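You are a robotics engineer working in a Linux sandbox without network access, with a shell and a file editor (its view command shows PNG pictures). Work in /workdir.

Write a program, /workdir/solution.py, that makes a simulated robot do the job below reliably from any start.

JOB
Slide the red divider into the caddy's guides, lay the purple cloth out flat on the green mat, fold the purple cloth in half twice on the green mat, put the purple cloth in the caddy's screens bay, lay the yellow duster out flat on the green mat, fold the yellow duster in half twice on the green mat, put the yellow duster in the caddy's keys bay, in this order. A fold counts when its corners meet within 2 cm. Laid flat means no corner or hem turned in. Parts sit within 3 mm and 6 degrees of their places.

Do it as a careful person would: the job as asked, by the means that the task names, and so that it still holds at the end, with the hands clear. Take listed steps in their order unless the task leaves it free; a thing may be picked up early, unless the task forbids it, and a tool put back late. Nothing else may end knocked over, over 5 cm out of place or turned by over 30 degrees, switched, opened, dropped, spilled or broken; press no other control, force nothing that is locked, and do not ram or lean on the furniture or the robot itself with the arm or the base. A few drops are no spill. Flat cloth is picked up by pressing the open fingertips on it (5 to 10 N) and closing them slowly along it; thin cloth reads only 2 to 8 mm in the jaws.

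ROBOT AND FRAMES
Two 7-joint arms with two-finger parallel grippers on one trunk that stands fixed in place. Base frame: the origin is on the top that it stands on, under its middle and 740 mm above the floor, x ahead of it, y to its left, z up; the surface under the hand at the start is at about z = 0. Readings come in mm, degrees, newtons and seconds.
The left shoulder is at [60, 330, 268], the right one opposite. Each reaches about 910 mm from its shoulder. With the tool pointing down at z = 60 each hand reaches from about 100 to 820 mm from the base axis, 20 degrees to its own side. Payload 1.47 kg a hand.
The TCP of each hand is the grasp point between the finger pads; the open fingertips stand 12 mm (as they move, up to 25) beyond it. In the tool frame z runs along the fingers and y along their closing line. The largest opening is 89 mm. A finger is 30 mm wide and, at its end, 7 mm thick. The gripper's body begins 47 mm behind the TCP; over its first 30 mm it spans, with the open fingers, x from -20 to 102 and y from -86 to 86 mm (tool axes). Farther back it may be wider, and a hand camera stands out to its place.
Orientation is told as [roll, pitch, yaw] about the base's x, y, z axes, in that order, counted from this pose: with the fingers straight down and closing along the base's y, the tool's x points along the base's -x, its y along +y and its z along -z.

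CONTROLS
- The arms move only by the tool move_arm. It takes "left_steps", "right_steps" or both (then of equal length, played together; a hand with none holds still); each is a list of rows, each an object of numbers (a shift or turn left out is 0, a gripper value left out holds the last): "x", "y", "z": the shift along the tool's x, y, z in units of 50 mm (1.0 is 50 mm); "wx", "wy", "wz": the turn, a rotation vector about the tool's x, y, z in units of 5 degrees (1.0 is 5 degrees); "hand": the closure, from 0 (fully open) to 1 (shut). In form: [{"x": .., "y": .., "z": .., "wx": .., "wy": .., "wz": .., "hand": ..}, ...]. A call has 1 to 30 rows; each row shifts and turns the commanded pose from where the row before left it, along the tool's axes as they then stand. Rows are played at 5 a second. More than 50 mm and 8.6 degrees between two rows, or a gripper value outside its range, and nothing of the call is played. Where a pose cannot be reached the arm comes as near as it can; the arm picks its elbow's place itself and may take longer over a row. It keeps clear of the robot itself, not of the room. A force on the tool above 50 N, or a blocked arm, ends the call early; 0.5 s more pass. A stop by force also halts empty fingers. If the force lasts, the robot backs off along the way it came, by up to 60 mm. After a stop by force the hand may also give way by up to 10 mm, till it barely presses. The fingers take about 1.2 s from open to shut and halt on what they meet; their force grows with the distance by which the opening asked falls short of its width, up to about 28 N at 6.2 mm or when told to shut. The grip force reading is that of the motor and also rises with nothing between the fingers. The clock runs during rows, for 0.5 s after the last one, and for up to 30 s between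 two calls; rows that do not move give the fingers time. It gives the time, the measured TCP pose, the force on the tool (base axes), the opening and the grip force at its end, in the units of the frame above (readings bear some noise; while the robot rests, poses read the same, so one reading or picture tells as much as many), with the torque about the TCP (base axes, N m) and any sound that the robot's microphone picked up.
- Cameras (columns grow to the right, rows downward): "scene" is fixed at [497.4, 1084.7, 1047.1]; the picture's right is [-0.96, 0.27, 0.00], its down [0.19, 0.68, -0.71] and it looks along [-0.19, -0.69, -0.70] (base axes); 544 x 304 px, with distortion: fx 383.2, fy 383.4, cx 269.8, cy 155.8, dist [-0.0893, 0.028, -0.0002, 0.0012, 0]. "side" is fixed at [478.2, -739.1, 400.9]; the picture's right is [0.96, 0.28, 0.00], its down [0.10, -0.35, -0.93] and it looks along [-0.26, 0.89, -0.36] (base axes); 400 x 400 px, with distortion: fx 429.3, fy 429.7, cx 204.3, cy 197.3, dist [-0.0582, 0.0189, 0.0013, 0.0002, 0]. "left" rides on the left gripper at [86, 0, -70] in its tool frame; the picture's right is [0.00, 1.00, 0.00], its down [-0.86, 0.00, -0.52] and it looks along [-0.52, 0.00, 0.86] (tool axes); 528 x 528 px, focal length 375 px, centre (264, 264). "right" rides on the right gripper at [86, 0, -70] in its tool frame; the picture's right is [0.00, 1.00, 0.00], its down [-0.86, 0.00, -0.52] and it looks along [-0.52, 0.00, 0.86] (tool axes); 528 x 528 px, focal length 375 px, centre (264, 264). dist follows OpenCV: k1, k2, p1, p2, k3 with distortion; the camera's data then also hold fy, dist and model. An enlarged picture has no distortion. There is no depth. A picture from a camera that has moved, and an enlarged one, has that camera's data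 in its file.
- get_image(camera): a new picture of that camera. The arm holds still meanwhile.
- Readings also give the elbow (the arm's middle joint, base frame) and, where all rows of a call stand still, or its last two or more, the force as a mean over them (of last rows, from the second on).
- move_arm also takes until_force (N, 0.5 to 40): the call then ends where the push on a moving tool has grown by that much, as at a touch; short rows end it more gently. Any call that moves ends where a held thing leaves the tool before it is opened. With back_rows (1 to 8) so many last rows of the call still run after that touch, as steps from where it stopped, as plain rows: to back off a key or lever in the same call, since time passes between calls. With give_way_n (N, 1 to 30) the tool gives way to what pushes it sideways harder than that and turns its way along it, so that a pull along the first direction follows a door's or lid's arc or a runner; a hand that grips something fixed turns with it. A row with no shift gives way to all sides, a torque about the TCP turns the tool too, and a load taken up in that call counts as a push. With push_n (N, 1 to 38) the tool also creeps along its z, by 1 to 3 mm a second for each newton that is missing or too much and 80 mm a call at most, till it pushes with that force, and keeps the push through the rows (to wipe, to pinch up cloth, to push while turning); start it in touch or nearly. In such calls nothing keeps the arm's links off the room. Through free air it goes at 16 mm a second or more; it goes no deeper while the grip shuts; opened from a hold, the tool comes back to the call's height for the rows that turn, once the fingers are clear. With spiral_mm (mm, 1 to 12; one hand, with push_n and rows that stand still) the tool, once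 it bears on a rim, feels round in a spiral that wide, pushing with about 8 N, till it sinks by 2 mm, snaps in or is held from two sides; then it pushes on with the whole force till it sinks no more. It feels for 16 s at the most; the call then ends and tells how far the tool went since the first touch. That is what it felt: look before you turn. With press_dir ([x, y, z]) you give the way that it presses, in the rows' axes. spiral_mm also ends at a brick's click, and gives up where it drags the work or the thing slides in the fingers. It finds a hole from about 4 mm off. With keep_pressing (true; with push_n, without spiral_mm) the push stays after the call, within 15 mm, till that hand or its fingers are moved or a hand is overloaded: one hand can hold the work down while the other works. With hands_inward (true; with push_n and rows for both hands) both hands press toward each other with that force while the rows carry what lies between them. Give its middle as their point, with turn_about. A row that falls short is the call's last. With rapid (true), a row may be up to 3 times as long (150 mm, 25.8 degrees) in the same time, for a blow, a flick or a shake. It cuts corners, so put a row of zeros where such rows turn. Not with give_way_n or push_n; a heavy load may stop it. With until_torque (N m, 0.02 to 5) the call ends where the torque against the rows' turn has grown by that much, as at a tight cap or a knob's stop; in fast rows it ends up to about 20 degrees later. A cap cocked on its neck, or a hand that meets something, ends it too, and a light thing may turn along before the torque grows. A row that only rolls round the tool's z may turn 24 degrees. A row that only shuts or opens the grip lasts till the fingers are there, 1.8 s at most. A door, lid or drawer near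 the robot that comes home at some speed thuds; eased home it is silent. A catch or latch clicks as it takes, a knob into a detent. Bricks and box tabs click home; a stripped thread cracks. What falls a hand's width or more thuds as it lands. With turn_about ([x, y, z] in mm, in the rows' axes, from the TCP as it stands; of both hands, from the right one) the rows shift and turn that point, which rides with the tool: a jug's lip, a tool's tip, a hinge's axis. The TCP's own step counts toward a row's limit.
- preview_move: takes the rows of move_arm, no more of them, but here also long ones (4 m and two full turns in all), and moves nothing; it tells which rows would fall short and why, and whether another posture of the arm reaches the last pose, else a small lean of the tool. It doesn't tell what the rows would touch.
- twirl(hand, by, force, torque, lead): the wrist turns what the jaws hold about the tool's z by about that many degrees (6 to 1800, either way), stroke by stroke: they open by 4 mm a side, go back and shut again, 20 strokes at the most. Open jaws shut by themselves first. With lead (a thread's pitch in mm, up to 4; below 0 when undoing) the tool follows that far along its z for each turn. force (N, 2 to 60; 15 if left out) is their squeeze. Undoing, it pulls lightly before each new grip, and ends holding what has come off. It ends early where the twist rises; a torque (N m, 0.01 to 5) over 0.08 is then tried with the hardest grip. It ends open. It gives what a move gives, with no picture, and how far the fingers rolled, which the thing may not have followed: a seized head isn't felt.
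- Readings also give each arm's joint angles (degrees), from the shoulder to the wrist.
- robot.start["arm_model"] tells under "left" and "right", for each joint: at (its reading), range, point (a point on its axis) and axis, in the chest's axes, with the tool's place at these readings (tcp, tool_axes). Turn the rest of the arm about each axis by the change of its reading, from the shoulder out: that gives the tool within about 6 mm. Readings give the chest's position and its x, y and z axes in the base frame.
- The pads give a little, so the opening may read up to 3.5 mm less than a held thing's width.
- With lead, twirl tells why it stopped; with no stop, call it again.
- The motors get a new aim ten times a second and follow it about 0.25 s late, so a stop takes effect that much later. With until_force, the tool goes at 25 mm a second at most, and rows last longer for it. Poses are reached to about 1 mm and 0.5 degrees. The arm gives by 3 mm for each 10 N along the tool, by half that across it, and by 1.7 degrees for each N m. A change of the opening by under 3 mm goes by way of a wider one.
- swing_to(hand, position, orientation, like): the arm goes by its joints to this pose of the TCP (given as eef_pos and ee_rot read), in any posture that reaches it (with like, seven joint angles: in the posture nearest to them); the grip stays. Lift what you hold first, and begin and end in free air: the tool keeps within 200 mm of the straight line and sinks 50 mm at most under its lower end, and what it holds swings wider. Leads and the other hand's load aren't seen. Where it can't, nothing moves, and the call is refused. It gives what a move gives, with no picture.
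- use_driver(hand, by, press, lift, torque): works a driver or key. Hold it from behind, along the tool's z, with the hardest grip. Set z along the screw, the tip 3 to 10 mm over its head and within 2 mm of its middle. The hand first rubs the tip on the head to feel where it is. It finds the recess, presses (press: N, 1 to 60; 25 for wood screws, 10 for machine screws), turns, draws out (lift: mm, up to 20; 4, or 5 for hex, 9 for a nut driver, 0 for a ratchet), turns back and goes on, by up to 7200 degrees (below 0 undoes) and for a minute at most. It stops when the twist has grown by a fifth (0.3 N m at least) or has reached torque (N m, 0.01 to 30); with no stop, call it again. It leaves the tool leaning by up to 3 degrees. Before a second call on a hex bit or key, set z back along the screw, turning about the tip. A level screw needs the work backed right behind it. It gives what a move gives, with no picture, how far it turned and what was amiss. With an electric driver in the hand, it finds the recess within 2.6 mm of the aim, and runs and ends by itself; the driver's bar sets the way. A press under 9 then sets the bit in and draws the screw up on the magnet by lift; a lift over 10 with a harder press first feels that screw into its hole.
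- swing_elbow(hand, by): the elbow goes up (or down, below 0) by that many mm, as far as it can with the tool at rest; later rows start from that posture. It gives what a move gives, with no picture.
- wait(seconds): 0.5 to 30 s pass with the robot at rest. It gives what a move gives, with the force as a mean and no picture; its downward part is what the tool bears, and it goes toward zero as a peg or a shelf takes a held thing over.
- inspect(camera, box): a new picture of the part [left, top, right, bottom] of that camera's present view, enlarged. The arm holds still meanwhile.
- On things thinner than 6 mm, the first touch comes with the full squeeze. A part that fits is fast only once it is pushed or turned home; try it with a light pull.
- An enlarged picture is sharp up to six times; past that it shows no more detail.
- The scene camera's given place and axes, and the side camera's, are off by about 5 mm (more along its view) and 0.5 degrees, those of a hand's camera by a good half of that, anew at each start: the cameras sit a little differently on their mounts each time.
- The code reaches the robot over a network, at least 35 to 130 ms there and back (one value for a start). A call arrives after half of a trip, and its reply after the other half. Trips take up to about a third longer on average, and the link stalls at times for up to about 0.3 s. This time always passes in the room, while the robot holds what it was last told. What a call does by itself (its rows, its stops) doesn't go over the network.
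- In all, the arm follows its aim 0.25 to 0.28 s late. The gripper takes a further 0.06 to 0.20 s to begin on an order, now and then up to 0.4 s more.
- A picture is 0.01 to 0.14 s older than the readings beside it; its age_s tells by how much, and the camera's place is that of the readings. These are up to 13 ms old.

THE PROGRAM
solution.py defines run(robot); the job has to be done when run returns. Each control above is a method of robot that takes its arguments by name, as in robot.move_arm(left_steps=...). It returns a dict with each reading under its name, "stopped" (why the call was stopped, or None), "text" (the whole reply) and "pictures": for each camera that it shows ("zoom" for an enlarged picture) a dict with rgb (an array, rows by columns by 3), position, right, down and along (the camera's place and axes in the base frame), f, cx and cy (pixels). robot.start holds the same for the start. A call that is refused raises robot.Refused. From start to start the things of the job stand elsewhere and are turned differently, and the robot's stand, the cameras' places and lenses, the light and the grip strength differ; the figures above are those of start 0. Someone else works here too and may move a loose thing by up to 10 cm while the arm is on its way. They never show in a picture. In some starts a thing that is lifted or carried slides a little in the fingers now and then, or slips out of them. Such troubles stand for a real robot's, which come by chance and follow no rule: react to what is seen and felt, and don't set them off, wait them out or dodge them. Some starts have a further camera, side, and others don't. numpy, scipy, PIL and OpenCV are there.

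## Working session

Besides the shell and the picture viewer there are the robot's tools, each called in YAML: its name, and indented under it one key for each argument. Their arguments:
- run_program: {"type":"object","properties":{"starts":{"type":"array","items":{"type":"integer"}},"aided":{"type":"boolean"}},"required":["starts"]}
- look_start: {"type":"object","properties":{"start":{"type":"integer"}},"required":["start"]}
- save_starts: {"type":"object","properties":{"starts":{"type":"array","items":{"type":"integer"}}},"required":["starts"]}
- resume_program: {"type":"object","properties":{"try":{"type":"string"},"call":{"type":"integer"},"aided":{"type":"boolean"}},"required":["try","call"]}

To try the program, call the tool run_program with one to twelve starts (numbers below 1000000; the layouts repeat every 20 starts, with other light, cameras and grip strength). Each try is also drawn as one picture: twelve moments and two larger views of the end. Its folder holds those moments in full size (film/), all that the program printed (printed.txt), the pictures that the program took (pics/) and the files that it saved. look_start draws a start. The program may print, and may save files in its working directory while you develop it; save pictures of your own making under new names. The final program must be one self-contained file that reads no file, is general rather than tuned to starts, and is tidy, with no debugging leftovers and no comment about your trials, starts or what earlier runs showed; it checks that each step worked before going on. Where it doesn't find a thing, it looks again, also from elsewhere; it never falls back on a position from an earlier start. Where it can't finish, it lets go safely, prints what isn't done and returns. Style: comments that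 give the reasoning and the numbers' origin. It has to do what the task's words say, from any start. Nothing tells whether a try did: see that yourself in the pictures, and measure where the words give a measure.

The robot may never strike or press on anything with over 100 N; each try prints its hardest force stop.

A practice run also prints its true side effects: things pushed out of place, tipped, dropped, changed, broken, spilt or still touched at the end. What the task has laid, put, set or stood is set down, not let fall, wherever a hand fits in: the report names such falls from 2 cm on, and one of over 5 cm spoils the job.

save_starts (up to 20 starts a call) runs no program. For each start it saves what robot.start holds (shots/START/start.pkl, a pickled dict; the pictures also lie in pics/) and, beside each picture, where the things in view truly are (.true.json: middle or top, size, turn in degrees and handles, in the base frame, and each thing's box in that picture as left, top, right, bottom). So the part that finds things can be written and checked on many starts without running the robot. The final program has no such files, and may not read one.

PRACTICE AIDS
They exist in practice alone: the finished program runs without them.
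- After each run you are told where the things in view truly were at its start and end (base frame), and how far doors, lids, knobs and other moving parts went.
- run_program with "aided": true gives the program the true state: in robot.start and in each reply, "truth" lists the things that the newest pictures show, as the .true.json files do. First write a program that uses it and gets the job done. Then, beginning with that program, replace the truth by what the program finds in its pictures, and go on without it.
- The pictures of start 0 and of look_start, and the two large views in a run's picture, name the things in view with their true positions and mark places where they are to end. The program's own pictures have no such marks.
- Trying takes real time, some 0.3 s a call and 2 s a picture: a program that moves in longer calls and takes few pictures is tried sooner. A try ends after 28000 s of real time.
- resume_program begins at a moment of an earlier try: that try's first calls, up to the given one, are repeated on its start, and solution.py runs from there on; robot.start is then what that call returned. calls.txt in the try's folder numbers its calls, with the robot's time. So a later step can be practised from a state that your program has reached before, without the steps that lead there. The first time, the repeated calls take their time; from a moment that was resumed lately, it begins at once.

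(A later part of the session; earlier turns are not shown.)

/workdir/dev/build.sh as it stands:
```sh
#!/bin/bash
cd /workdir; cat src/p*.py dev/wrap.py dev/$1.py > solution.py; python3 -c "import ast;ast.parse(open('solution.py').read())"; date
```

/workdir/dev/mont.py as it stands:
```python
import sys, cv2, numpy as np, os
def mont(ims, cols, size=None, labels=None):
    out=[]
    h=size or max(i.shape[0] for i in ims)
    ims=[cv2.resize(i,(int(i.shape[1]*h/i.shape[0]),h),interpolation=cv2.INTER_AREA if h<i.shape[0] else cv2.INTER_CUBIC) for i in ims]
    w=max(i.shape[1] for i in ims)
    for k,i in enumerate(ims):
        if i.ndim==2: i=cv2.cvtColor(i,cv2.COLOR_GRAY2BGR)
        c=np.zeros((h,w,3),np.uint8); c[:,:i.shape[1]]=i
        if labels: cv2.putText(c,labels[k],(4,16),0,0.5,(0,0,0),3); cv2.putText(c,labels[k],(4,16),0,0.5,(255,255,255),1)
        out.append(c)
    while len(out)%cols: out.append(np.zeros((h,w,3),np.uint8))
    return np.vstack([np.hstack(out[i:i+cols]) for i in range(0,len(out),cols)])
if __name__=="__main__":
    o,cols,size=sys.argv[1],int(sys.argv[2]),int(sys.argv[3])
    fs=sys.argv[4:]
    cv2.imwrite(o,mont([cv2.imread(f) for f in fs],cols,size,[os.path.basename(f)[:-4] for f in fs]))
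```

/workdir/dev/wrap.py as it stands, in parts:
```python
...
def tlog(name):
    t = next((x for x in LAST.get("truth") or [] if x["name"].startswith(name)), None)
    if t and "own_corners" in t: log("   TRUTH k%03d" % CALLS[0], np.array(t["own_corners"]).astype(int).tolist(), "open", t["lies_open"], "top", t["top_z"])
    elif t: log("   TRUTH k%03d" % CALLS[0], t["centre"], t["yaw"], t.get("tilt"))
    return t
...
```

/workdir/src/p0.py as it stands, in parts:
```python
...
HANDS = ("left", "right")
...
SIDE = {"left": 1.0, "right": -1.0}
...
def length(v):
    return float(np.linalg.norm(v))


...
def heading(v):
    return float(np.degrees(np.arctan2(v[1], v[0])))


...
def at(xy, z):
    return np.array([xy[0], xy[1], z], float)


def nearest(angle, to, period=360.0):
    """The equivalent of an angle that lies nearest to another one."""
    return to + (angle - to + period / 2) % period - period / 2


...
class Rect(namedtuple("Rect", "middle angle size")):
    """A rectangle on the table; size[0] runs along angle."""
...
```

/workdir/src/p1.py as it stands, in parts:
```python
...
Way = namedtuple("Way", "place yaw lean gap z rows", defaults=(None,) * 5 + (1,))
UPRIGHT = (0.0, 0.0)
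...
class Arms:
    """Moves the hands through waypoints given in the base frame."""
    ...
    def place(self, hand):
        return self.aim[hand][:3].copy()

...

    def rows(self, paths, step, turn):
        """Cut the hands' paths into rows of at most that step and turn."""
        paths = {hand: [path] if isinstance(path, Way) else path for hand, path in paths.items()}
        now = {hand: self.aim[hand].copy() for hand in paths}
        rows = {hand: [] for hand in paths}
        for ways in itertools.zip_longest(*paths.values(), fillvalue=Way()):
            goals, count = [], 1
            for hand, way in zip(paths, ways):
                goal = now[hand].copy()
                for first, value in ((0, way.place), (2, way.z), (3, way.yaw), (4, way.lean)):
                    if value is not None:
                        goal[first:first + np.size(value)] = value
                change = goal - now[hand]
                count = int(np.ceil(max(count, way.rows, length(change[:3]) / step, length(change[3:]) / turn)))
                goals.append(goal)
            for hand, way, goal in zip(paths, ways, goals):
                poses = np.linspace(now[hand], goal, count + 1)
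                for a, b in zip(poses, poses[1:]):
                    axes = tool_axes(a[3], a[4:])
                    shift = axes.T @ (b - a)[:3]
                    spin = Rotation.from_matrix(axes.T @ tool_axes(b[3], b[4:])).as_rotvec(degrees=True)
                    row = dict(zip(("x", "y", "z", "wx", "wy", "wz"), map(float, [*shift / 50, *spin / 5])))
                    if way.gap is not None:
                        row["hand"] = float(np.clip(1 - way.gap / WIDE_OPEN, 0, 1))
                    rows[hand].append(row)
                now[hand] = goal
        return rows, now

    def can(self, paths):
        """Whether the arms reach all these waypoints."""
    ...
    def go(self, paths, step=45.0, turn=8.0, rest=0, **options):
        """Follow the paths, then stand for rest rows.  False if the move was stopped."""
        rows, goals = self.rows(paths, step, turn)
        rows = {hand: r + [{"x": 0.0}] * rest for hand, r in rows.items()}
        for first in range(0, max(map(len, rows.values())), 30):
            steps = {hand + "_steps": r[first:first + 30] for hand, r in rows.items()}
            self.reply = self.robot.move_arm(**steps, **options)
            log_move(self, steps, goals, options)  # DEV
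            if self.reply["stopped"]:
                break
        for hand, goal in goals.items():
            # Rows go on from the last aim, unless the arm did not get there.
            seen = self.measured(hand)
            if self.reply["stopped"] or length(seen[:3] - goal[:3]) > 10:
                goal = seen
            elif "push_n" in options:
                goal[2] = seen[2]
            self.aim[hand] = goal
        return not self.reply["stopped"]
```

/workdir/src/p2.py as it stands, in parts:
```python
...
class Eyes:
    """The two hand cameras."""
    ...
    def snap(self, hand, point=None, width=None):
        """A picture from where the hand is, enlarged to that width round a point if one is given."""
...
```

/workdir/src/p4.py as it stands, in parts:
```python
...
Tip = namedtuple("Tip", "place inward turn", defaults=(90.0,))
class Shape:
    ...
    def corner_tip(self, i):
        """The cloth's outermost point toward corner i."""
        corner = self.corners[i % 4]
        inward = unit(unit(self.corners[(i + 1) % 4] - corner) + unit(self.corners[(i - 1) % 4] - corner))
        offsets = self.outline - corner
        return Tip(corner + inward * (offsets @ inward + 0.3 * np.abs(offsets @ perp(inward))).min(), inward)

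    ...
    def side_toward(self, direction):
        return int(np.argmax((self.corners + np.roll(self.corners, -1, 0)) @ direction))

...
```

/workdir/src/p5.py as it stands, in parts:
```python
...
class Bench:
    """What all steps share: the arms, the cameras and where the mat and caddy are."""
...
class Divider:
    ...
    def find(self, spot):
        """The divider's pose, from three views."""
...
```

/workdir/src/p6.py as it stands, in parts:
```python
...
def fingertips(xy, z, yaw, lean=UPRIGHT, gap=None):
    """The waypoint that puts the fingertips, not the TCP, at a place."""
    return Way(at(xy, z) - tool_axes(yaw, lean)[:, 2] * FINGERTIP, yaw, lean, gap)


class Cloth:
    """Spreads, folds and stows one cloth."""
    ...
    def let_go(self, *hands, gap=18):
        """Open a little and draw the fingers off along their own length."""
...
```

```bash
cd /workdir && python3 - <<'E'
import re
s=open('src/p1.py').read()
s=s.replace('''            if self.reply["stopped"] or length(seen[:3] - goal[:3]) > 10:
                goal = seen
            elif "push_n" in options:
                goal[2] = seen[2]
''','''            bent = 0.3 * length(self.force(hand))  # the arm gives by 3 mm for 10 N
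            if self.reply["stopped"] or length(seen[:3] - goal[:3]) > 10 + bent:
                goal = seen
            elif "push_n" in options:
                goal[2] = seen[2]
            elif rest and length(seen[:3] - goal[:3]) > 1.5 + bent:
                goal[:3] = seen[:3]
''')
s=s.replace('''    def rows(self, paths''','''    def force(self, hand):
        return np.array(self.reply[hand + "_contact_force"])

    def rows(self, paths''')
open('src/p1.py','w').write(s)
E
cat > dev/d4.py <<'E'
def clamp(A, G, force):
    # G: hand -> dict(tip, yaw, reach, out, slide, lean)
    P = {}
    for h, g in G.items():
        t = g["tip"]; spot = t.place + t.inward * (g["reach"] - g["out"]) / 2; gap = g["reach"] + g["out"]
        P[h] = [Way(z=max(A.place(h)[2], 80)), fingertips(spot, 60, g["yaw"], -t.inward * g["lean"], gap), fingertips(spot, 18, g["yaw"], -t.inward * g["lean"], gap)._replace(rows=3)]
    A.go(P, rest=1)
    A.go({h: p[-1]._replace(z=32.5) for h, p in P.items()})
    A.go({h: Way(rows=5) for h in G}, push_n=force)
    A.go({h: [Way(rows=2)] + [Way(A.place(h)[:2] - g["tip"].inward * g["slide"] * (g["reach"] + g["out"] - w) / 2, gap=w) for w in np.linspace(g["reach"] + g["out"], 0, 11)[1:]] for h, g in G.items()}, push_n=force)
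    A.go({h: Way(z=A.place(h)[2] + 4, gap=0) for h in G}, rest=1)
def dev_run(robot):
    A = Arms(robot); E = Eyes(robot, A)
    G = {"left": dict(tip=Tip(np.array([445., 294]), np.array([0, -1.])), yaw=-180, reach=32, out=8, slide=-1, lean=2),
         "right": dict(tip=Tip(np.array([445., 40]), np.array([0, 1.])), yaw=-180, reach=46, out=-8, slide=0, lean=0)}
    clamp(A, G, 10)
    for h in HANDS: E.snap(h)
    tlog("yellow")
    A.go({h: Way(A.place(h) + [0, -SIDE[h] * 30, 55]) for h in HANDS}, step=15, rest=2)
    for h in HANDS: E.snap(h)
    tlog("yellow")
E
dev/build.sh d4
```

```text
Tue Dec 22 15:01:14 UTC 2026
```

resume_program:
  try: "013_start7"
  call: 128
  aided: true

```text
start 7: the program ran to its end; ended at 240 s after 12 calls; force stops 0; side effects: duster is still touched; picture: runs/015_start7/film.png
truly, at the start (base frame, mm): red divider middle [314.0, -27.0, 34.0], turned -2.0 degrees; purple cloth middle [248.0, 497.0, 20.0], its own corners [[263.0, 506.0, 1.0], [242.0, 410.0, 1.0], [242.0, 420.0, 2.0], [193.0, 580.0, 1.0]], 21% lying open; green mat top [320.0, 190.0, 2.0], turned 90.0 degrees; caddy's screens bay top [240.0, -165.0, 4.0], turned -90.0 degrees; yellow duster middle [456.0, 494.0, 20.0], its own corners [[497.0, 484.0, 1.0], [463.0, 382.0, 1.0], [393.0, 466.0, 38.0], [493.0, 584.0, 1.0]], 28% lying open; caddy's keys bay top [420.0, -165.0, 4.0], turned -90.0 degrees; divider stand middle [314.0, -27.0, 11.0], turned -2.0 degrees; cleaning caddy middle [330.0, -165.0, 23.0], turned -90.0 degrees
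truly, at the end (base frame, mm): red divider middle [331.0, -164.0, 33.0], turned 90.0 degrees; purple cloth middle [248.0, 497.0, 20.0], its own corners [[263.0, 506.0, 1.0], [242.0, 410.0, 1.0], [242.0, 420.0, 2.0], [193.0, 580.0, 1.0]], 21% lying open; green mat top [320.0, 190.0, 2.0], turned 90.0 degrees; caddy's screens bay top [241.0, -165.0, 4.0], turned -90.0 degrees; yellow duster middle [420.0, 160.0, 24.0], its own corners [[476.0, 80.0, 60.0], [477.0, 42.0, 3.0], [472.0, 237.0, 58.0], [460.0, 230.0, 64.0]], 39% lying open; caddy's keys bay top [421.0, -165.0, 4.0], turned -90.0 degrees; divider stand middle [314.0, -27.0, 11.0], turned -2.0 degrees; cleaning caddy middle [331.0, -165.0, 23.0], turned -90.0 degrees
```

```bash
cd /workdir; cut -c1-230 runs/015_start7/log.txt; ls runs/015_start7/pics; python3 dev/mont.py tmp/m.png 4 400 $(ls runs/015_start7/pics/*.png | tail -4)
```

```text
  mv#3 12 t=230.0 T=253 l [ 444.9  281.9   43.1 -180.1    0.3    2.1] e[-0.1 -1.   0.1] F[-0.4 -0.7 -0.3] o40.2 r [ 447.3   65.1   42.8 -180.    -0.3    0.3] e[ 2.3 -1.9 -0.2] F[ 1.6 -0.3 -0.1] o37.5  
  mv#4 3 t=231.2 T=254 l [ 446.   282.2   33.  -180.1    0.2    2.1] e[ 1.  -0.7  0.5] F[ 0.5  0.5 -0.2] o40.2 r [ 445.    66.7   32.4 -180.    -0.3    0.2] e[ 0.  -0.3 -0.1] F[-0.7 -1.2 -0.3] o37.5  
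  mv#5 5 t=232.7 T=257 l [ 445.7  282.    26.8 -180.     0.1    1.8] e[ 0.7 -0.9 -5.7] F[-2.4  1.2  7.5] o40.9 r [ 445.8   67.    27.9 -180.1   -0.3    0.2] e[ 0.8  0.  -4.6] F[-2.8 -1.   8. ] o38.2 {'push_n': 10} 
  mv#6 12 t=236.3 T=268 l [ 448.   264.3   28.4 -179.7   -0.2    2.1] e[3.  1.4 1.6] F[0.3 4.4 8.6] o3.5 r [ 447.2   69.7   28.3 -180.    -0.7   -0.1] e[2.2 2.7 0.4] F[-0.8  3.4 10.2] o2.7 {'push_n': 10} 
  mv#7 2 t=237.2 T=271 l [ 447.5  262.2   28.8 -179.7   -0.1    2.3] e[ 2.5 -0.7 -3.6] F[1.7 0.8 3.3] o3.5 r [ 446.1   67.9   28.3 -180.1   -0.5    0. ] e[ 1.1  0.9 -4. ] F[1.  1.9 3.7] o2.3  
   TRUTH k009 [[473, 56, 15], [477, 42, 3], [474, 268, 5], [462, 261, 11]] open 0.43 top 24.0
  mv#10 7 t=239.4 T=277 l [ 445.5  231.7   82.4 -179.9    0.1    2.3] e[-2.  -0.5 -1.4] F[-0.4 -0.1  0.2] o3.1 r [ 445.3   96.6   81.8 -180.1   -0.3    0.3] e[-0.8 -1.3 -1.5] F[-0.3  0.2  0.3] o1.8  
   TRUTH k012 [[476, 80, 60], [477, 42, 3], [472, 237, 58], [460, 230, 64]] open 0.39 top 74.0
END real 279.6
157_zoom.json
157_zoom.png
158_left.json
158_left.png
159_right.json
159_right.png
165_left.json
165_left.png
166_right.json
166_right.png
169_left.json
169_left.png
170_right.json
170_right.png
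```

View /workdir/tmp/m.png

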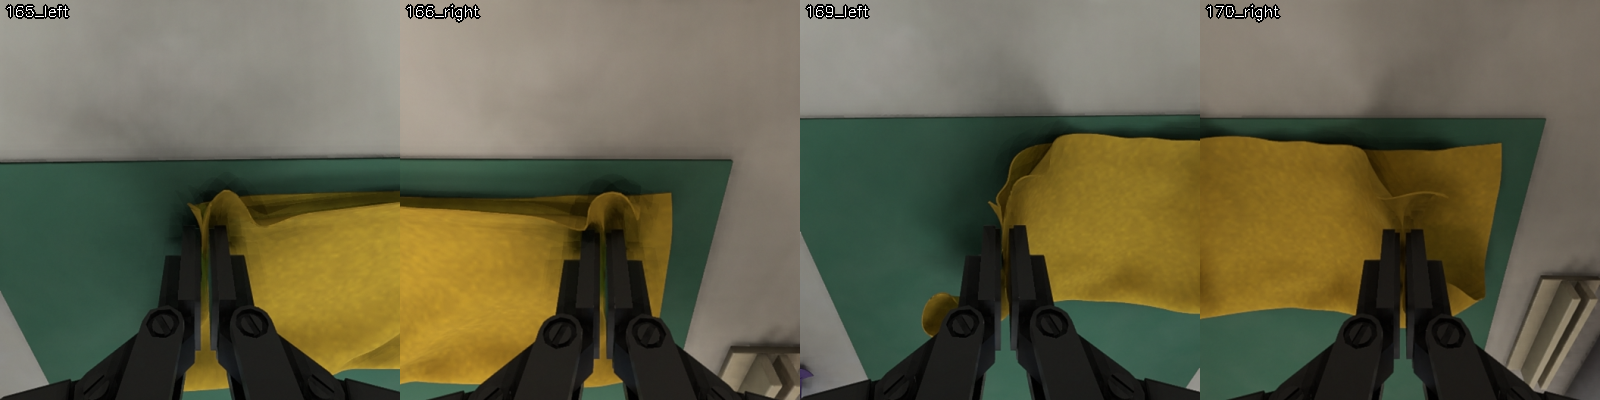

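```bash
cd /workdir && for s in 16 2 4 7; do sed -n '/FOLD2/,$p' runs/013_start$s/log.txt | grep -m1 TRUTH; done; grep -B2 FLAT runs/013_start{2,9,6}/log.txt | cut -c1-220
cat > dev/clamp.py <<'E'
def clamp(A, G, force):
    P = {}
    for h, g in G.items():
        t = g["tip"]; spot = t.place + t.inward * (g["reach"] - g["out"]) / 2; gap = g["reach"] + g["out"]
        P[h] = [Way(z=max(A.place(h)[2], 90)), fingertips(spot, 70, g["yaw"], -t.inward * g["lean"], gap), fingertips(spot, 18, g["yaw"], -t.inward * g["lean"], gap)._replace(rows=3)]
    A.go(P, rest=1)
    A.go({h: p[-1]._replace(z=30.5) for h, p in P.items()})
    A.go({h: [Way(rows=6)] + [Way(A.place(h)[:2] - g["tip"].inward * g["slide"] * (g["reach"] + g["out"] - w) / 2, gap=w) for w in np.linspace(g["reach"] + g["out"], 0, 8)[1:]] for h, g in G.items()}, push_n=force)
    A.go({h: Way(z=A.place(h)[2] + 6, gap=0) for h in G}, rest=1)
E
cat dev/clamp.py > dev/d4.py; cat >> dev/d4.py <<'E'
def corners(E, name):
    E.snap("left"); return np.array(tlog(name)["own_corners"])
def dev_run(robot):
    B = Bench(robot); A, E = B.arms, B.eyes; B.mat = Rect(np.array([320., 190]), 0., np.array([336., 336]))
    C = Cloth(B, "purple", "purple")
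    s = C.find(C.home)
    near = s.side_toward(-C.ahead); G = {}; goal = {}
    for h, a, b, reach in (("left", near, near - 1, 14), ("right", near + 1, near + 2, 20)):
        t = s.corner_tip(a); goal[h] = s.corner_tip(b)
        G[h] = dict(tip=t, yaw=nearest(heading(t.inward) + 90, -90, 180), reach=reach, out=8, slide=-1, lean=1.5)
    clamp(A, G, 10)
    st = {h: A.place(h)[:2] for h in HANDS}
    def arc(h, fs):
        end = goal[h].place + goal[h].inward * G[h]["reach"] * 0.6
        return [fingertips(st[h] + (end - st[h]) * f, 2 + np.interp(f, (0, .25, .5, .75, 1), (4, 62, 92, 62, 10)), G[h]["yaw"] + 90 * SIDE[h] * f, -goal[h].inward * 35 * max(0, 2 * f - 1)) for f in fs]
    A.go({h: arc(h, (.25,)) for h in HANDS}, step=22, rest=1)
    for h in HANDS: E.snap(h, A.place(h) - (0, 0, 20), 90); tlog("purple")
    A.go({h: arc(h, (.5, .75, 1)) for h in HANDS}, step=22, rest=1)
    for h in HANDS: E.snap(h, at(goal[h].place, 5), 90); tlog("purple")
    C.let_go(*HANDS)
    for h in HANDS: E.snap(h, at(goal[h].place, 5), 90); tlog("purple")
    s = C.find(C.home + [60, 0], 2)
E
dev/build.sh d4
```

```text
   TRUTH k122 [[477, 277, 25], [442, 221, 19], [489, 163, 4], [480, 273, 15]] open 0.28 top 43.0
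   TRUTH k162 [[459, 296, 3], [439, 282, 7], [442, 296, 7], [460, 159, 9]] open 0.29 top 34.0
   TRUTH k117 [[487, 296, 7], [475, 309, 3], [519, 221, 1], [460, 309, 20]] open 0.30 top 37.0
   TRUTH k139 [[469, 289, 4], [493, 155, 4], [465, 290, 5], [467, 259, 11]] open 0.29 top 31.0
runs/013_start2/log.txt-   TRUTH k137 [[479, 300, 3], [232, 273, 3], [246, 29, 6], [469, 52, 13]] open 0.92 top 18.0
runs/013_start2/log.txt-SHAPE cover 0.95 corners [[482, 297], [229, 274], [235, 38], [474, 44]] sides [253.5 235.6 238.4 253.2] missing [3.4 2.5 9.4 8.2] crooked [2.  1.  7.  1.4]
runs/013_start2/log.txt:FLAT
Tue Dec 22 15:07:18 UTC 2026
```

resume_program:
  try: "013_start2"
  call: 137
  aided: true

```text
start 2: the program ran to its end; ended at 272 s after 20 calls; force stops 0; side effects: none; picture: runs/016_start2/film.png
truly, at the start (base frame, mm): red divider middle [270.0, -32.0, 34.0], turned -4.0 degrees; purple cloth middle [249.0, 497.0, 20.0], its own corners [[263.0, 506.0, 1.0], [242.0, 410.0, 1.0], [243.0, 420.0, 2.0], [193.0, 580.0, 1.0]], 21% lying open; green mat top [320.0, 190.0, 2.0], turned 90.0 degrees; caddy's screens bay top [240.0, -165.0, 4.0], turned -90.0 degrees; yellow duster middle [456.0, 494.0, 20.0], its own corners [[497.0, 484.0, 1.0], [463.0, 382.0, 1.0], [393.0, 466.0, 38.0], [493.0, 584.0, 1.0]], 28% lying open; caddy's keys bay top [420.0, -165.0, 4.0], turned -90.0 degrees; divider stand middle [270.0, -32.0, 11.0], turned -4.0 degrees; cleaning caddy middle [330.0, -165.0, 23.0], turned -90.0 degrees
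truly, at the end (base frame, mm): red divider middle [330.0, -165.0, 33.0], turned 90.0 degrees; purple cloth middle [413.0, 181.0, 9.0], its own corners [[480.0, 299.0, 3.0], [480.0, 289.0, 15.0], [312.0, 163.0, 3.0], [470.0, 52.0, 12.0]], 51% lying open; green mat top [320.0, 190.0, 2.0], turned 90.0 degrees; caddy's screens bay top [240.0, -165.0, 4.0], turned -90.0 degrees; yellow duster middle [456.0, 494.0, 20.0], its own corners [[497.0, 484.0, 1.0], [465.0, 382.0, 1.0], [393.0, 466.0, 38.0], [493.0, 584.0, 1.0]], 28% lying open; caddy's keys bay top [420.0, -165.0, 4.0], turned -90.0 degrees; cleaning caddy middle [330.0, -165.0, 23.0], turned -90.0 degrees; divider stand middle [270.0, -32.0, 11.0], turned -4.0 degrees; lead plug middle [260.0, -408.0, 7.0], turned 0.0 degrees; lead plug middle [296.0, -428.0, 7.0], turned 0.0 degrees; lead plug middle [188.0, -398.0, 7.0], turned 0.0 degrees; lead plug middle [224.0, -448.0, 7.0], turned 0.0 degrees
```

```bash
cd /workdir; cut -c1-230 runs/016_start2/log.txt; python3 dev/mont.py tmp/m.png 4 360 $(ls runs/016_start2/pics/*.png | tail -8)
```

```text
  mv#3 3 t=245.1 T=443 l [ 285.6  175.7  336.3 -179.9  -19.1   -0.2] e[ 0.1 -0.3  0.5] F[0.2 0.2 0.2] o88.9  
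   TRUTH k004 [[479, 300, 3], [232, 273, 3], [246, 29, 6], [469, 52, 13]] open 0.92 top 18.0
SHAPE cover 0.99 corners [[487, 297], [229, 274], [234, 34], [478, 38]] sides [259.  240.5 243.9 259.3] missing [3.4 2.5 9.5 8.5] crooked [2.  0.9 7.4 1.4]
  mv#5 18 t=250.8 T=448 l [ 230.6  270.1   43.1 -131.8   -0.8    0.9] e[-1.7 -0.9  0.1] F[-0.2 -0.5  0.2] o22.0 r [241.7  34.9  43.3 -43.7  -1.1  -0.9] e[ 1.8 -5.   0.3] F[ 0.3  0.1 -1. ] o27.3  
  mv#6 3 t=252.0 T=451 l [ 234.8  270.8   30.9 -131.8   -0.8    1. ] e[ 2.5 -0.2  0.4] F[ 0.1  0.3 -0.4] o22.0 r [239.7  40.6  30.2 -43.7  -1.1  -0.9] e[-0.2  0.7 -0.3] F[-0.7 -1.3  0. ] o27.3  
  mv#7 13 t=255.3 T=460 l [ 242.4  263.5   28.3 -131.9   -0.8    0.8] e[ 1.9 -0.2 -2.2] F[0.2 0.2 1.9] o1.7 r [249.4  51.8  27.5 -43.9  -1.3  -1. ] e[-0.2  1.8 -3. ] F[-10.7 -15.6  47.7] o0.2 {'push_n': 10} 
  mv#8 2 t=256.2 T=462 l [ 242.4  263.7   30.7 -131.8   -0.8    0.9] e[ 1.9  0.  -3.6] F[-0.4 -0.5  0.1] o1.7 r [248.9  51.7  29.7 -43.8  -1.3  -0.9] e[-0.7  1.7 -3.8] F[-0.4 -0.9 -1.3] o0.2  
  mv#9 5 t=258.6 T=469 l [ 300.4  271.    87.8 -109.5    0.3    0.1] e[-1.1  1.  -1.2] F[-0.2 -0.5 -0.8] o1.7 r [302.8  52.3  89.9 -66.3  -0.3  -0. ] e[0.3 0.3 0.9] F[-0.5 -0.7 -0.7] o0.2  
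   TRUTH k010 [[479, 300, 3], [300, 270, 63], [233, 54, 3], [469, 52, 13]] open 0.84 top 70.0
   TRUTH k011 [[479, 300, 3], [300, 270, 63], [233, 54, 3], [469, 52, 13]] open 0.84 top 70.0
  mv#12 13 t=262.1 T=482 l [489.7 298.   33.3 -42.1  24.4  25.4] e[ 1.1 -1.3  0.8] F[ 0.1 -0.2  0.5] o2.1 r [ 472.8   42.    32.9 -133.6   24.4  -25. ] e[-0.5 -0.7  0.4] F[ 0.4 -0.4 -0.3] o0.2  
   TRUTH k013 [[480, 299, 3], [481, 286, 13], [311, 164, 3], [472, 53, 8]] open 0.50 top 33.0
   TRUTH k014 [[480, 299, 3], [481, 286, 13], [311, 164, 3], [472, 53, 8]] open 0.50 top 33.0
  mv#15 6 t=264.6 T=488 l [507.6 317.7 120.1 -42.   24.3  25.4] e[0.2 1.  0.1] F[ 0.8  0.2 -1. ] o19.4 r [ 490.1   23.6  122.1 -133.8   24.3  -24.6] e[-1.3 -0.7  2.1] F[ 0.5  0.2 -1. ] o17.9  
   TRUTH k016 [[480, 299, 3], [480, 289, 15], [312, 163, 3], [470, 52, 12]] open 0.51 top 31.0
   TRUTH k017 [[480, 299, 3], [480, 289, 15], [312, 163, 3], [470, 52, 12]] open 0.51 top 31.0
  mv#18 7 t=266.8 T=491 r [ 348.7 -140.6  261.5 -146.7   -0.5   -0.2] e[-1.3 -0.6  1.5] F[0.2 0.1 0.5] o17.9  
  mv#19 21 t=271.5 T=494 l [ 346.1  176.5  334.2 -180.3  -18.9   -0. ] e[ 0.6  0.5 -1.6] F[-0.1  0.1  0.2] o89.0  
   TRUTH k020 [[480, 299, 3], [480, 289, 15], [312, 163, 3], [470, 52, 12]] open 0.51 top 31.0
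SHAPE cover 0.55 corners [[378, 294], [309, 57], [476, 28], [487, 304]] sides [246.2 169.2 275.8 109. ] missing [ 1.9 41.1 18.7  5.4] crooked [23.1 22.9  8.7  0.7]
END real 495.4
```

View /workdir/tmp/m.png

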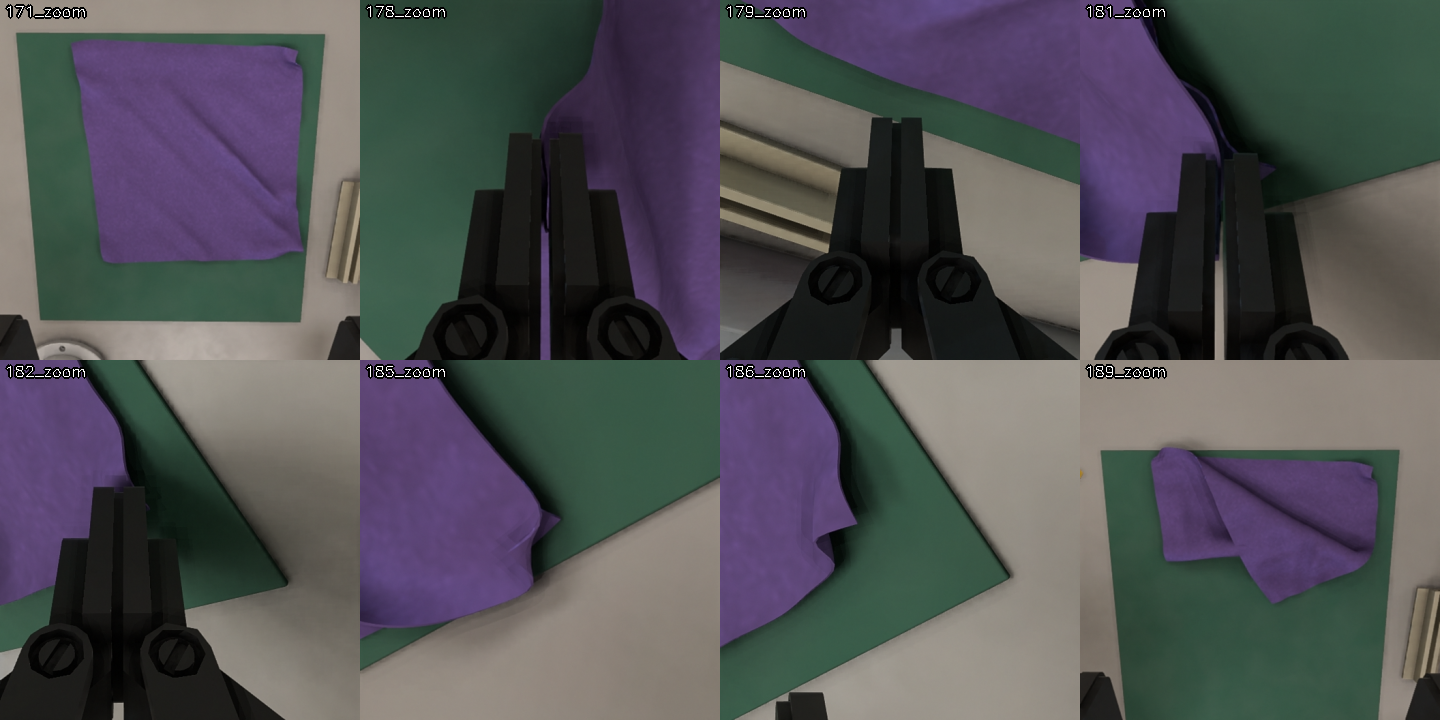

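```bash
cd /workdir && cat > dev/d2.py <<'E'
def dev_run(robot):
    global log
    A = Arms(robot); L = log; msg = []; log = lambda *a: msg.append(a)
    A.go({"right": Way([350, -100, 250], -150)})
    for yaw in (-135, -90, -180, -315):
        A.go({"left": Way([290, 290, 60], yaw, UPRIGHT, 26)})
        for lean in ((0, 0), (5, 0), (10, 0), (10, 10), (-10, -10)):
            lo, hi = 170, 270
            for _ in range(6):
                x = (lo + hi) / 2
                if A.can({"left": fingertips((x, 305), 3, yaw, np.array(lean, float), 26)}): hi = x
                else: lo = x
            L(yaw, lean, hi, msg[-1][-1][:200] if lean in ((0, 0), (10, 0)) else "")
    log = L
E
dev/build.sh d2
```

```text
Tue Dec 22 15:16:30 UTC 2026
```

resume_program:
  try: "011_start16"
  call: 8

```text
start 16: the program ran to its end; ended at 45 s after 127 calls; force stops 0; side effects: none; picture: runs/017_start16/film.png
truly, at the start (base frame, mm): red divider middle [293.0, -24.0, 34.0], turned 4.0 degrees; purple cloth middle [248.0, 497.0, 20.0], its own corners [[263.0, 506.0, 1.0], [242.0, 410.0, 1.0], [242.0, 420.0, 2.0], [193.0, 580.0, 1.0]], 21% lying open; green mat top [320.0, 190.0, 2.0], turned 90.0 degrees; caddy's screens bay top [240.0, -165.0, 4.0], turned -90.0 degrees; yellow duster middle [456.0, 494.0, 20.0], its own corners [[497.0, 484.0, 1.0], [463.0, 382.0, 1.0], [393.0, 466.0, 38.0], [493.0, 584.0, 1.0]], 28% lying open; caddy's keys bay top [420.0, -165.0, 4.0], turned -90.0 degrees; divider stand middle [293.0, -24.0, 11.0], turned 4.0 degrees; cleaning caddy middle [330.0, -165.0, 23.0], turned -90.0 degrees
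truly, at the end (base frame, mm): red divider middle [293.0, -24.0, 34.0], turned 4.0 degrees; purple cloth middle [248.0, 497.0, 20.0], its own corners [[263.0, 506.0, 1.0], [242.0, 410.0, 1.0], [242.0, 420.0, 2.0], [193.0, 580.0, 1.0]], 21% lying open; green mat top [320.0, 190.0, 2.0], turned 90.0 degrees; caddy's screens bay top [240.0, -165.0, 4.0], turned -90.0 degrees; yellow duster middle [456.0, 494.0, 20.0], its own corners [[497.0, 484.0, 1.0], [463.0, 382.0, 1.0], [393.0, 466.0, 38.0], [493.0, 584.0, 1.0]], 28% lying open; caddy's keys bay top [420.0, -165.0, 4.0], turned -90.0 degrees; cleaning caddy middle [330.0, -165.0, 23.0], turned -90.0 degrees; divider stand middle [293.0, -24.0, 11.0], turned 4.0 degrees; lead plug middle [296.0, -428.0, 7.0], turned 0.0 degrees; lead plug middle [188.0, -398.0, 7.0], turned 0.0 degrees
```

```bash
cd /workdir && cat runs/017_start16/log.txt
```

```text
-135 (0, 0) 234.1 left hand would fall short: row 1 (row 1: the arm would meet the robot's body; short by 22.0 mm and 0.0 degrees; another posture of the arm reaches the last pose)
-135 (5, 0) 207.5 
-135 (10, 0) 185.6 left hand would fall short: row 1 (row 1: the arm would meet the robot's body; short by 12.0 mm and 1.0 degrees; another posture of the arm reaches the last pose)
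-135 (10, 10) 185.6 
-135 (-10, -10) 266.9 
-90 (0, 0) 234.1 left hand would fall short: row 1 (row 1: the arm would meet the robot's body; short by 22.0 mm and 0.0 degrees; another posture of the arm reaches the last pose)
-90 (5, 0) 207.5 
-90 (10, 0) 193.4 left hand would fall short: row 1 (row 1: the arm would meet the robot's body; short by 4.0 mm and 0.0 degrees; another posture of the arm reaches the last pose)
-90 (10, 10) 193.4 
-90 (-10, -10) 266.9 
-180 (0, 0) 234.1 left hand would fall short: row 1 (row 1: the arm would meet the robot's body; short by 22.0 mm and 0.0 degrees; another posture of the arm reaches the last pose)
-180 (5, 0) 209.1 
-180 (10, 0) 185.6 left hand would fall short: row 1 (row 1: the arm would meet the robot's body; short by 14.0 mm and 1.0 degrees; another posture of the arm reaches the last pose)
-180 (10, 10) 187.2 
-180 (-10, -10) 266.9 
-315 (0, 0) 234.1 left hand would fall short: row 1 (row 1: the arm would meet the robot's body; short by 20.0 mm and 0.0 degrees; another posture of the arm reaches the last pose)
-315 (5, 0) 207.5 
-315 (10, 0) 185.6 left hand would fall short: row 1 (row 1: the arm would meet the robot's body; short by 12.0 mm and 1.0 degrees; another posture of the arm reaches the last pose)
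-315 (10, 10) 185.6 
-315 (-10, -10) 266.9 
END real 38.2
```

```bash
cd /workdir && cat > dev/d2.py <<'E'
def dev_run(robot):
    global log
    A = Arms(robot); L = log; msg = []; log = lambda *a: msg.append(a)
    A.go({"right": Way([350, -100, 250], -150)})
    def limit():
        lo, hi = 150, 278
        for _ in range(6):
            x = (lo + hi) / 2
            if A.can({"left": fingertips((x, 305), 3, -135, np.zeros(2), 26)}): hi = x
            else: lo = x
        L(hi, A.reply["left_joint angles"], A.reply["left_elbow"], A.reply["t"])
    A.go({"left": Way([260, 290, 70], -135, UPRIGHT, 26)}); limit()
    for by in (-20, -30, -50, -50):
        A.reply = robot.swing_elbow(hand="left", by=by); L(A.reply["text"][:200].split("\n")[0]); limit()
    for k in range(3):
        A.go({"left": [Way([470, 290, 70], -45), Way([350, 500, 260], -150), Way([260, 290, 70], -135)]}); limit()
    log = L
E
dev/build.sh d2
```

```text
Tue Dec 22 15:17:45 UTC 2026
```

resume_program:
  try: "011_start16"
  call: 8

```text
start 16: the program ran to its end; ended at 59 s after 62 calls; force stops 0; side effects: none; picture: runs/018_start16/film.png
truly, at the start (base frame, mm): red divider middle [293.0, -24.0, 34.0], turned 4.0 degrees; purple cloth middle [248.0, 497.0, 20.0], its own corners [[263.0, 506.0, 1.0], [242.0, 410.0, 1.0], [242.0, 420.0, 2.0], [193.0, 580.0, 1.0]], 21% lying open; green mat top [320.0, 190.0, 2.0], turned 90.0 degrees; caddy's screens bay top [240.0, -165.0, 4.0], turned -90.0 degrees; yellow duster middle [456.0, 494.0, 20.0], its own corners [[497.0, 484.0, 1.0], [463.0, 382.0, 1.0], [393.0, 466.0, 38.0], [493.0, 584.0, 1.0]], 28% lying open; caddy's keys bay top [420.0, -165.0, 4.0], turned -90.0 degrees; divider stand middle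 [293.0, -24.0, 11.0], turned 4.0 degrees; cleaning caddy middle [330.0, -165.0, 23.0], turned -90.0 degrees
truly, at the end (base frame, mm): red divider middle [293.0, -24.0, 34.0], turned 4.0 degrees; purple cloth middle [248.0, 497.0, 20.0], its own corners [[263.0, 506.0, 1.0], [242.0, 410.0, 1.0], [242.0, 420.0, 2.0], [193.0, 580.0, 1.0]], 21% lying open; green mat top [320.0, 190.0, 2.0], turned 90.0 degrees; caddy's screens bay top [240.0, -165.0, 4.0], turned -90.0 degrees; yellow duster middle [456.0, 494.0, 20.0], its own corners [[497.0, 484.0, 1.0], [463.0, 382.0, 1.0], [393.0, 466.0, 38.0], [493.0, 584.0, 1.0]], 28% lying open; caddy's keys bay top [420.0, -165.0, 4.0], turned -90.0 degrees; cleaning caddy middle [330.0, -165.0, 23.0], turned -90.0 degrees; divider stand middle [293.0, -24.0, 11.0], turned 4.0 degrees; lead plug middle [296.0, -428.0, 7.0], turned 0.0 degrees; lead plug middle [188.0, -398.0, 7.0], turned 0.0 degrees
```

```bash
cd /workdir && cat runs/018_start16/log.txt
```

```text
234.0 [21.3, -43.0, -15.7, 180.2, -15.9, 42.5, 66.6] [-86.7, 402.5, 518.1] 25.8
t: 27.4
234.0 [33.9, -46.4, -34.3, 178.9, -33.9, 46.9, 78.2] [-76.6, 458.0, 501.2] 27.4
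t: 29.0
234.0 [44.5, -52.4, -48.3, 177.5, -47.1, 53.8, 87.3] [-60.3, 506.9, 474.5] 29.0
t: 30.6
234.0 [54.5, -62.8, -60.3, 175.9, -58.7, 64.6, 95.6] [-47.2, 556.9, 425.3] 30.6
t: 32.1
234.0 [59.5, -70.9, -65.7, 175.0, -64.5, 72.8, 99.8] [-35.6, 586.5, 384.0] 32.1
234.0 [57.3, -66.1, -62.2, 175.2, -60.7, 68.6, 97.8] [-39.8, 574.7, 406.6] 40.5
234.0 [52.8, -62.6, -58.9, 176.1, -57.1, 64.4, 94.0] [-52.9, 551.8, 428.2] 49.7
234.0 [52.2, -61.1, -57.3, 176.2, -56.0, 63.1, 93.8] [-55.1, 548.6, 434.2] 58.0
END real 37.1
```

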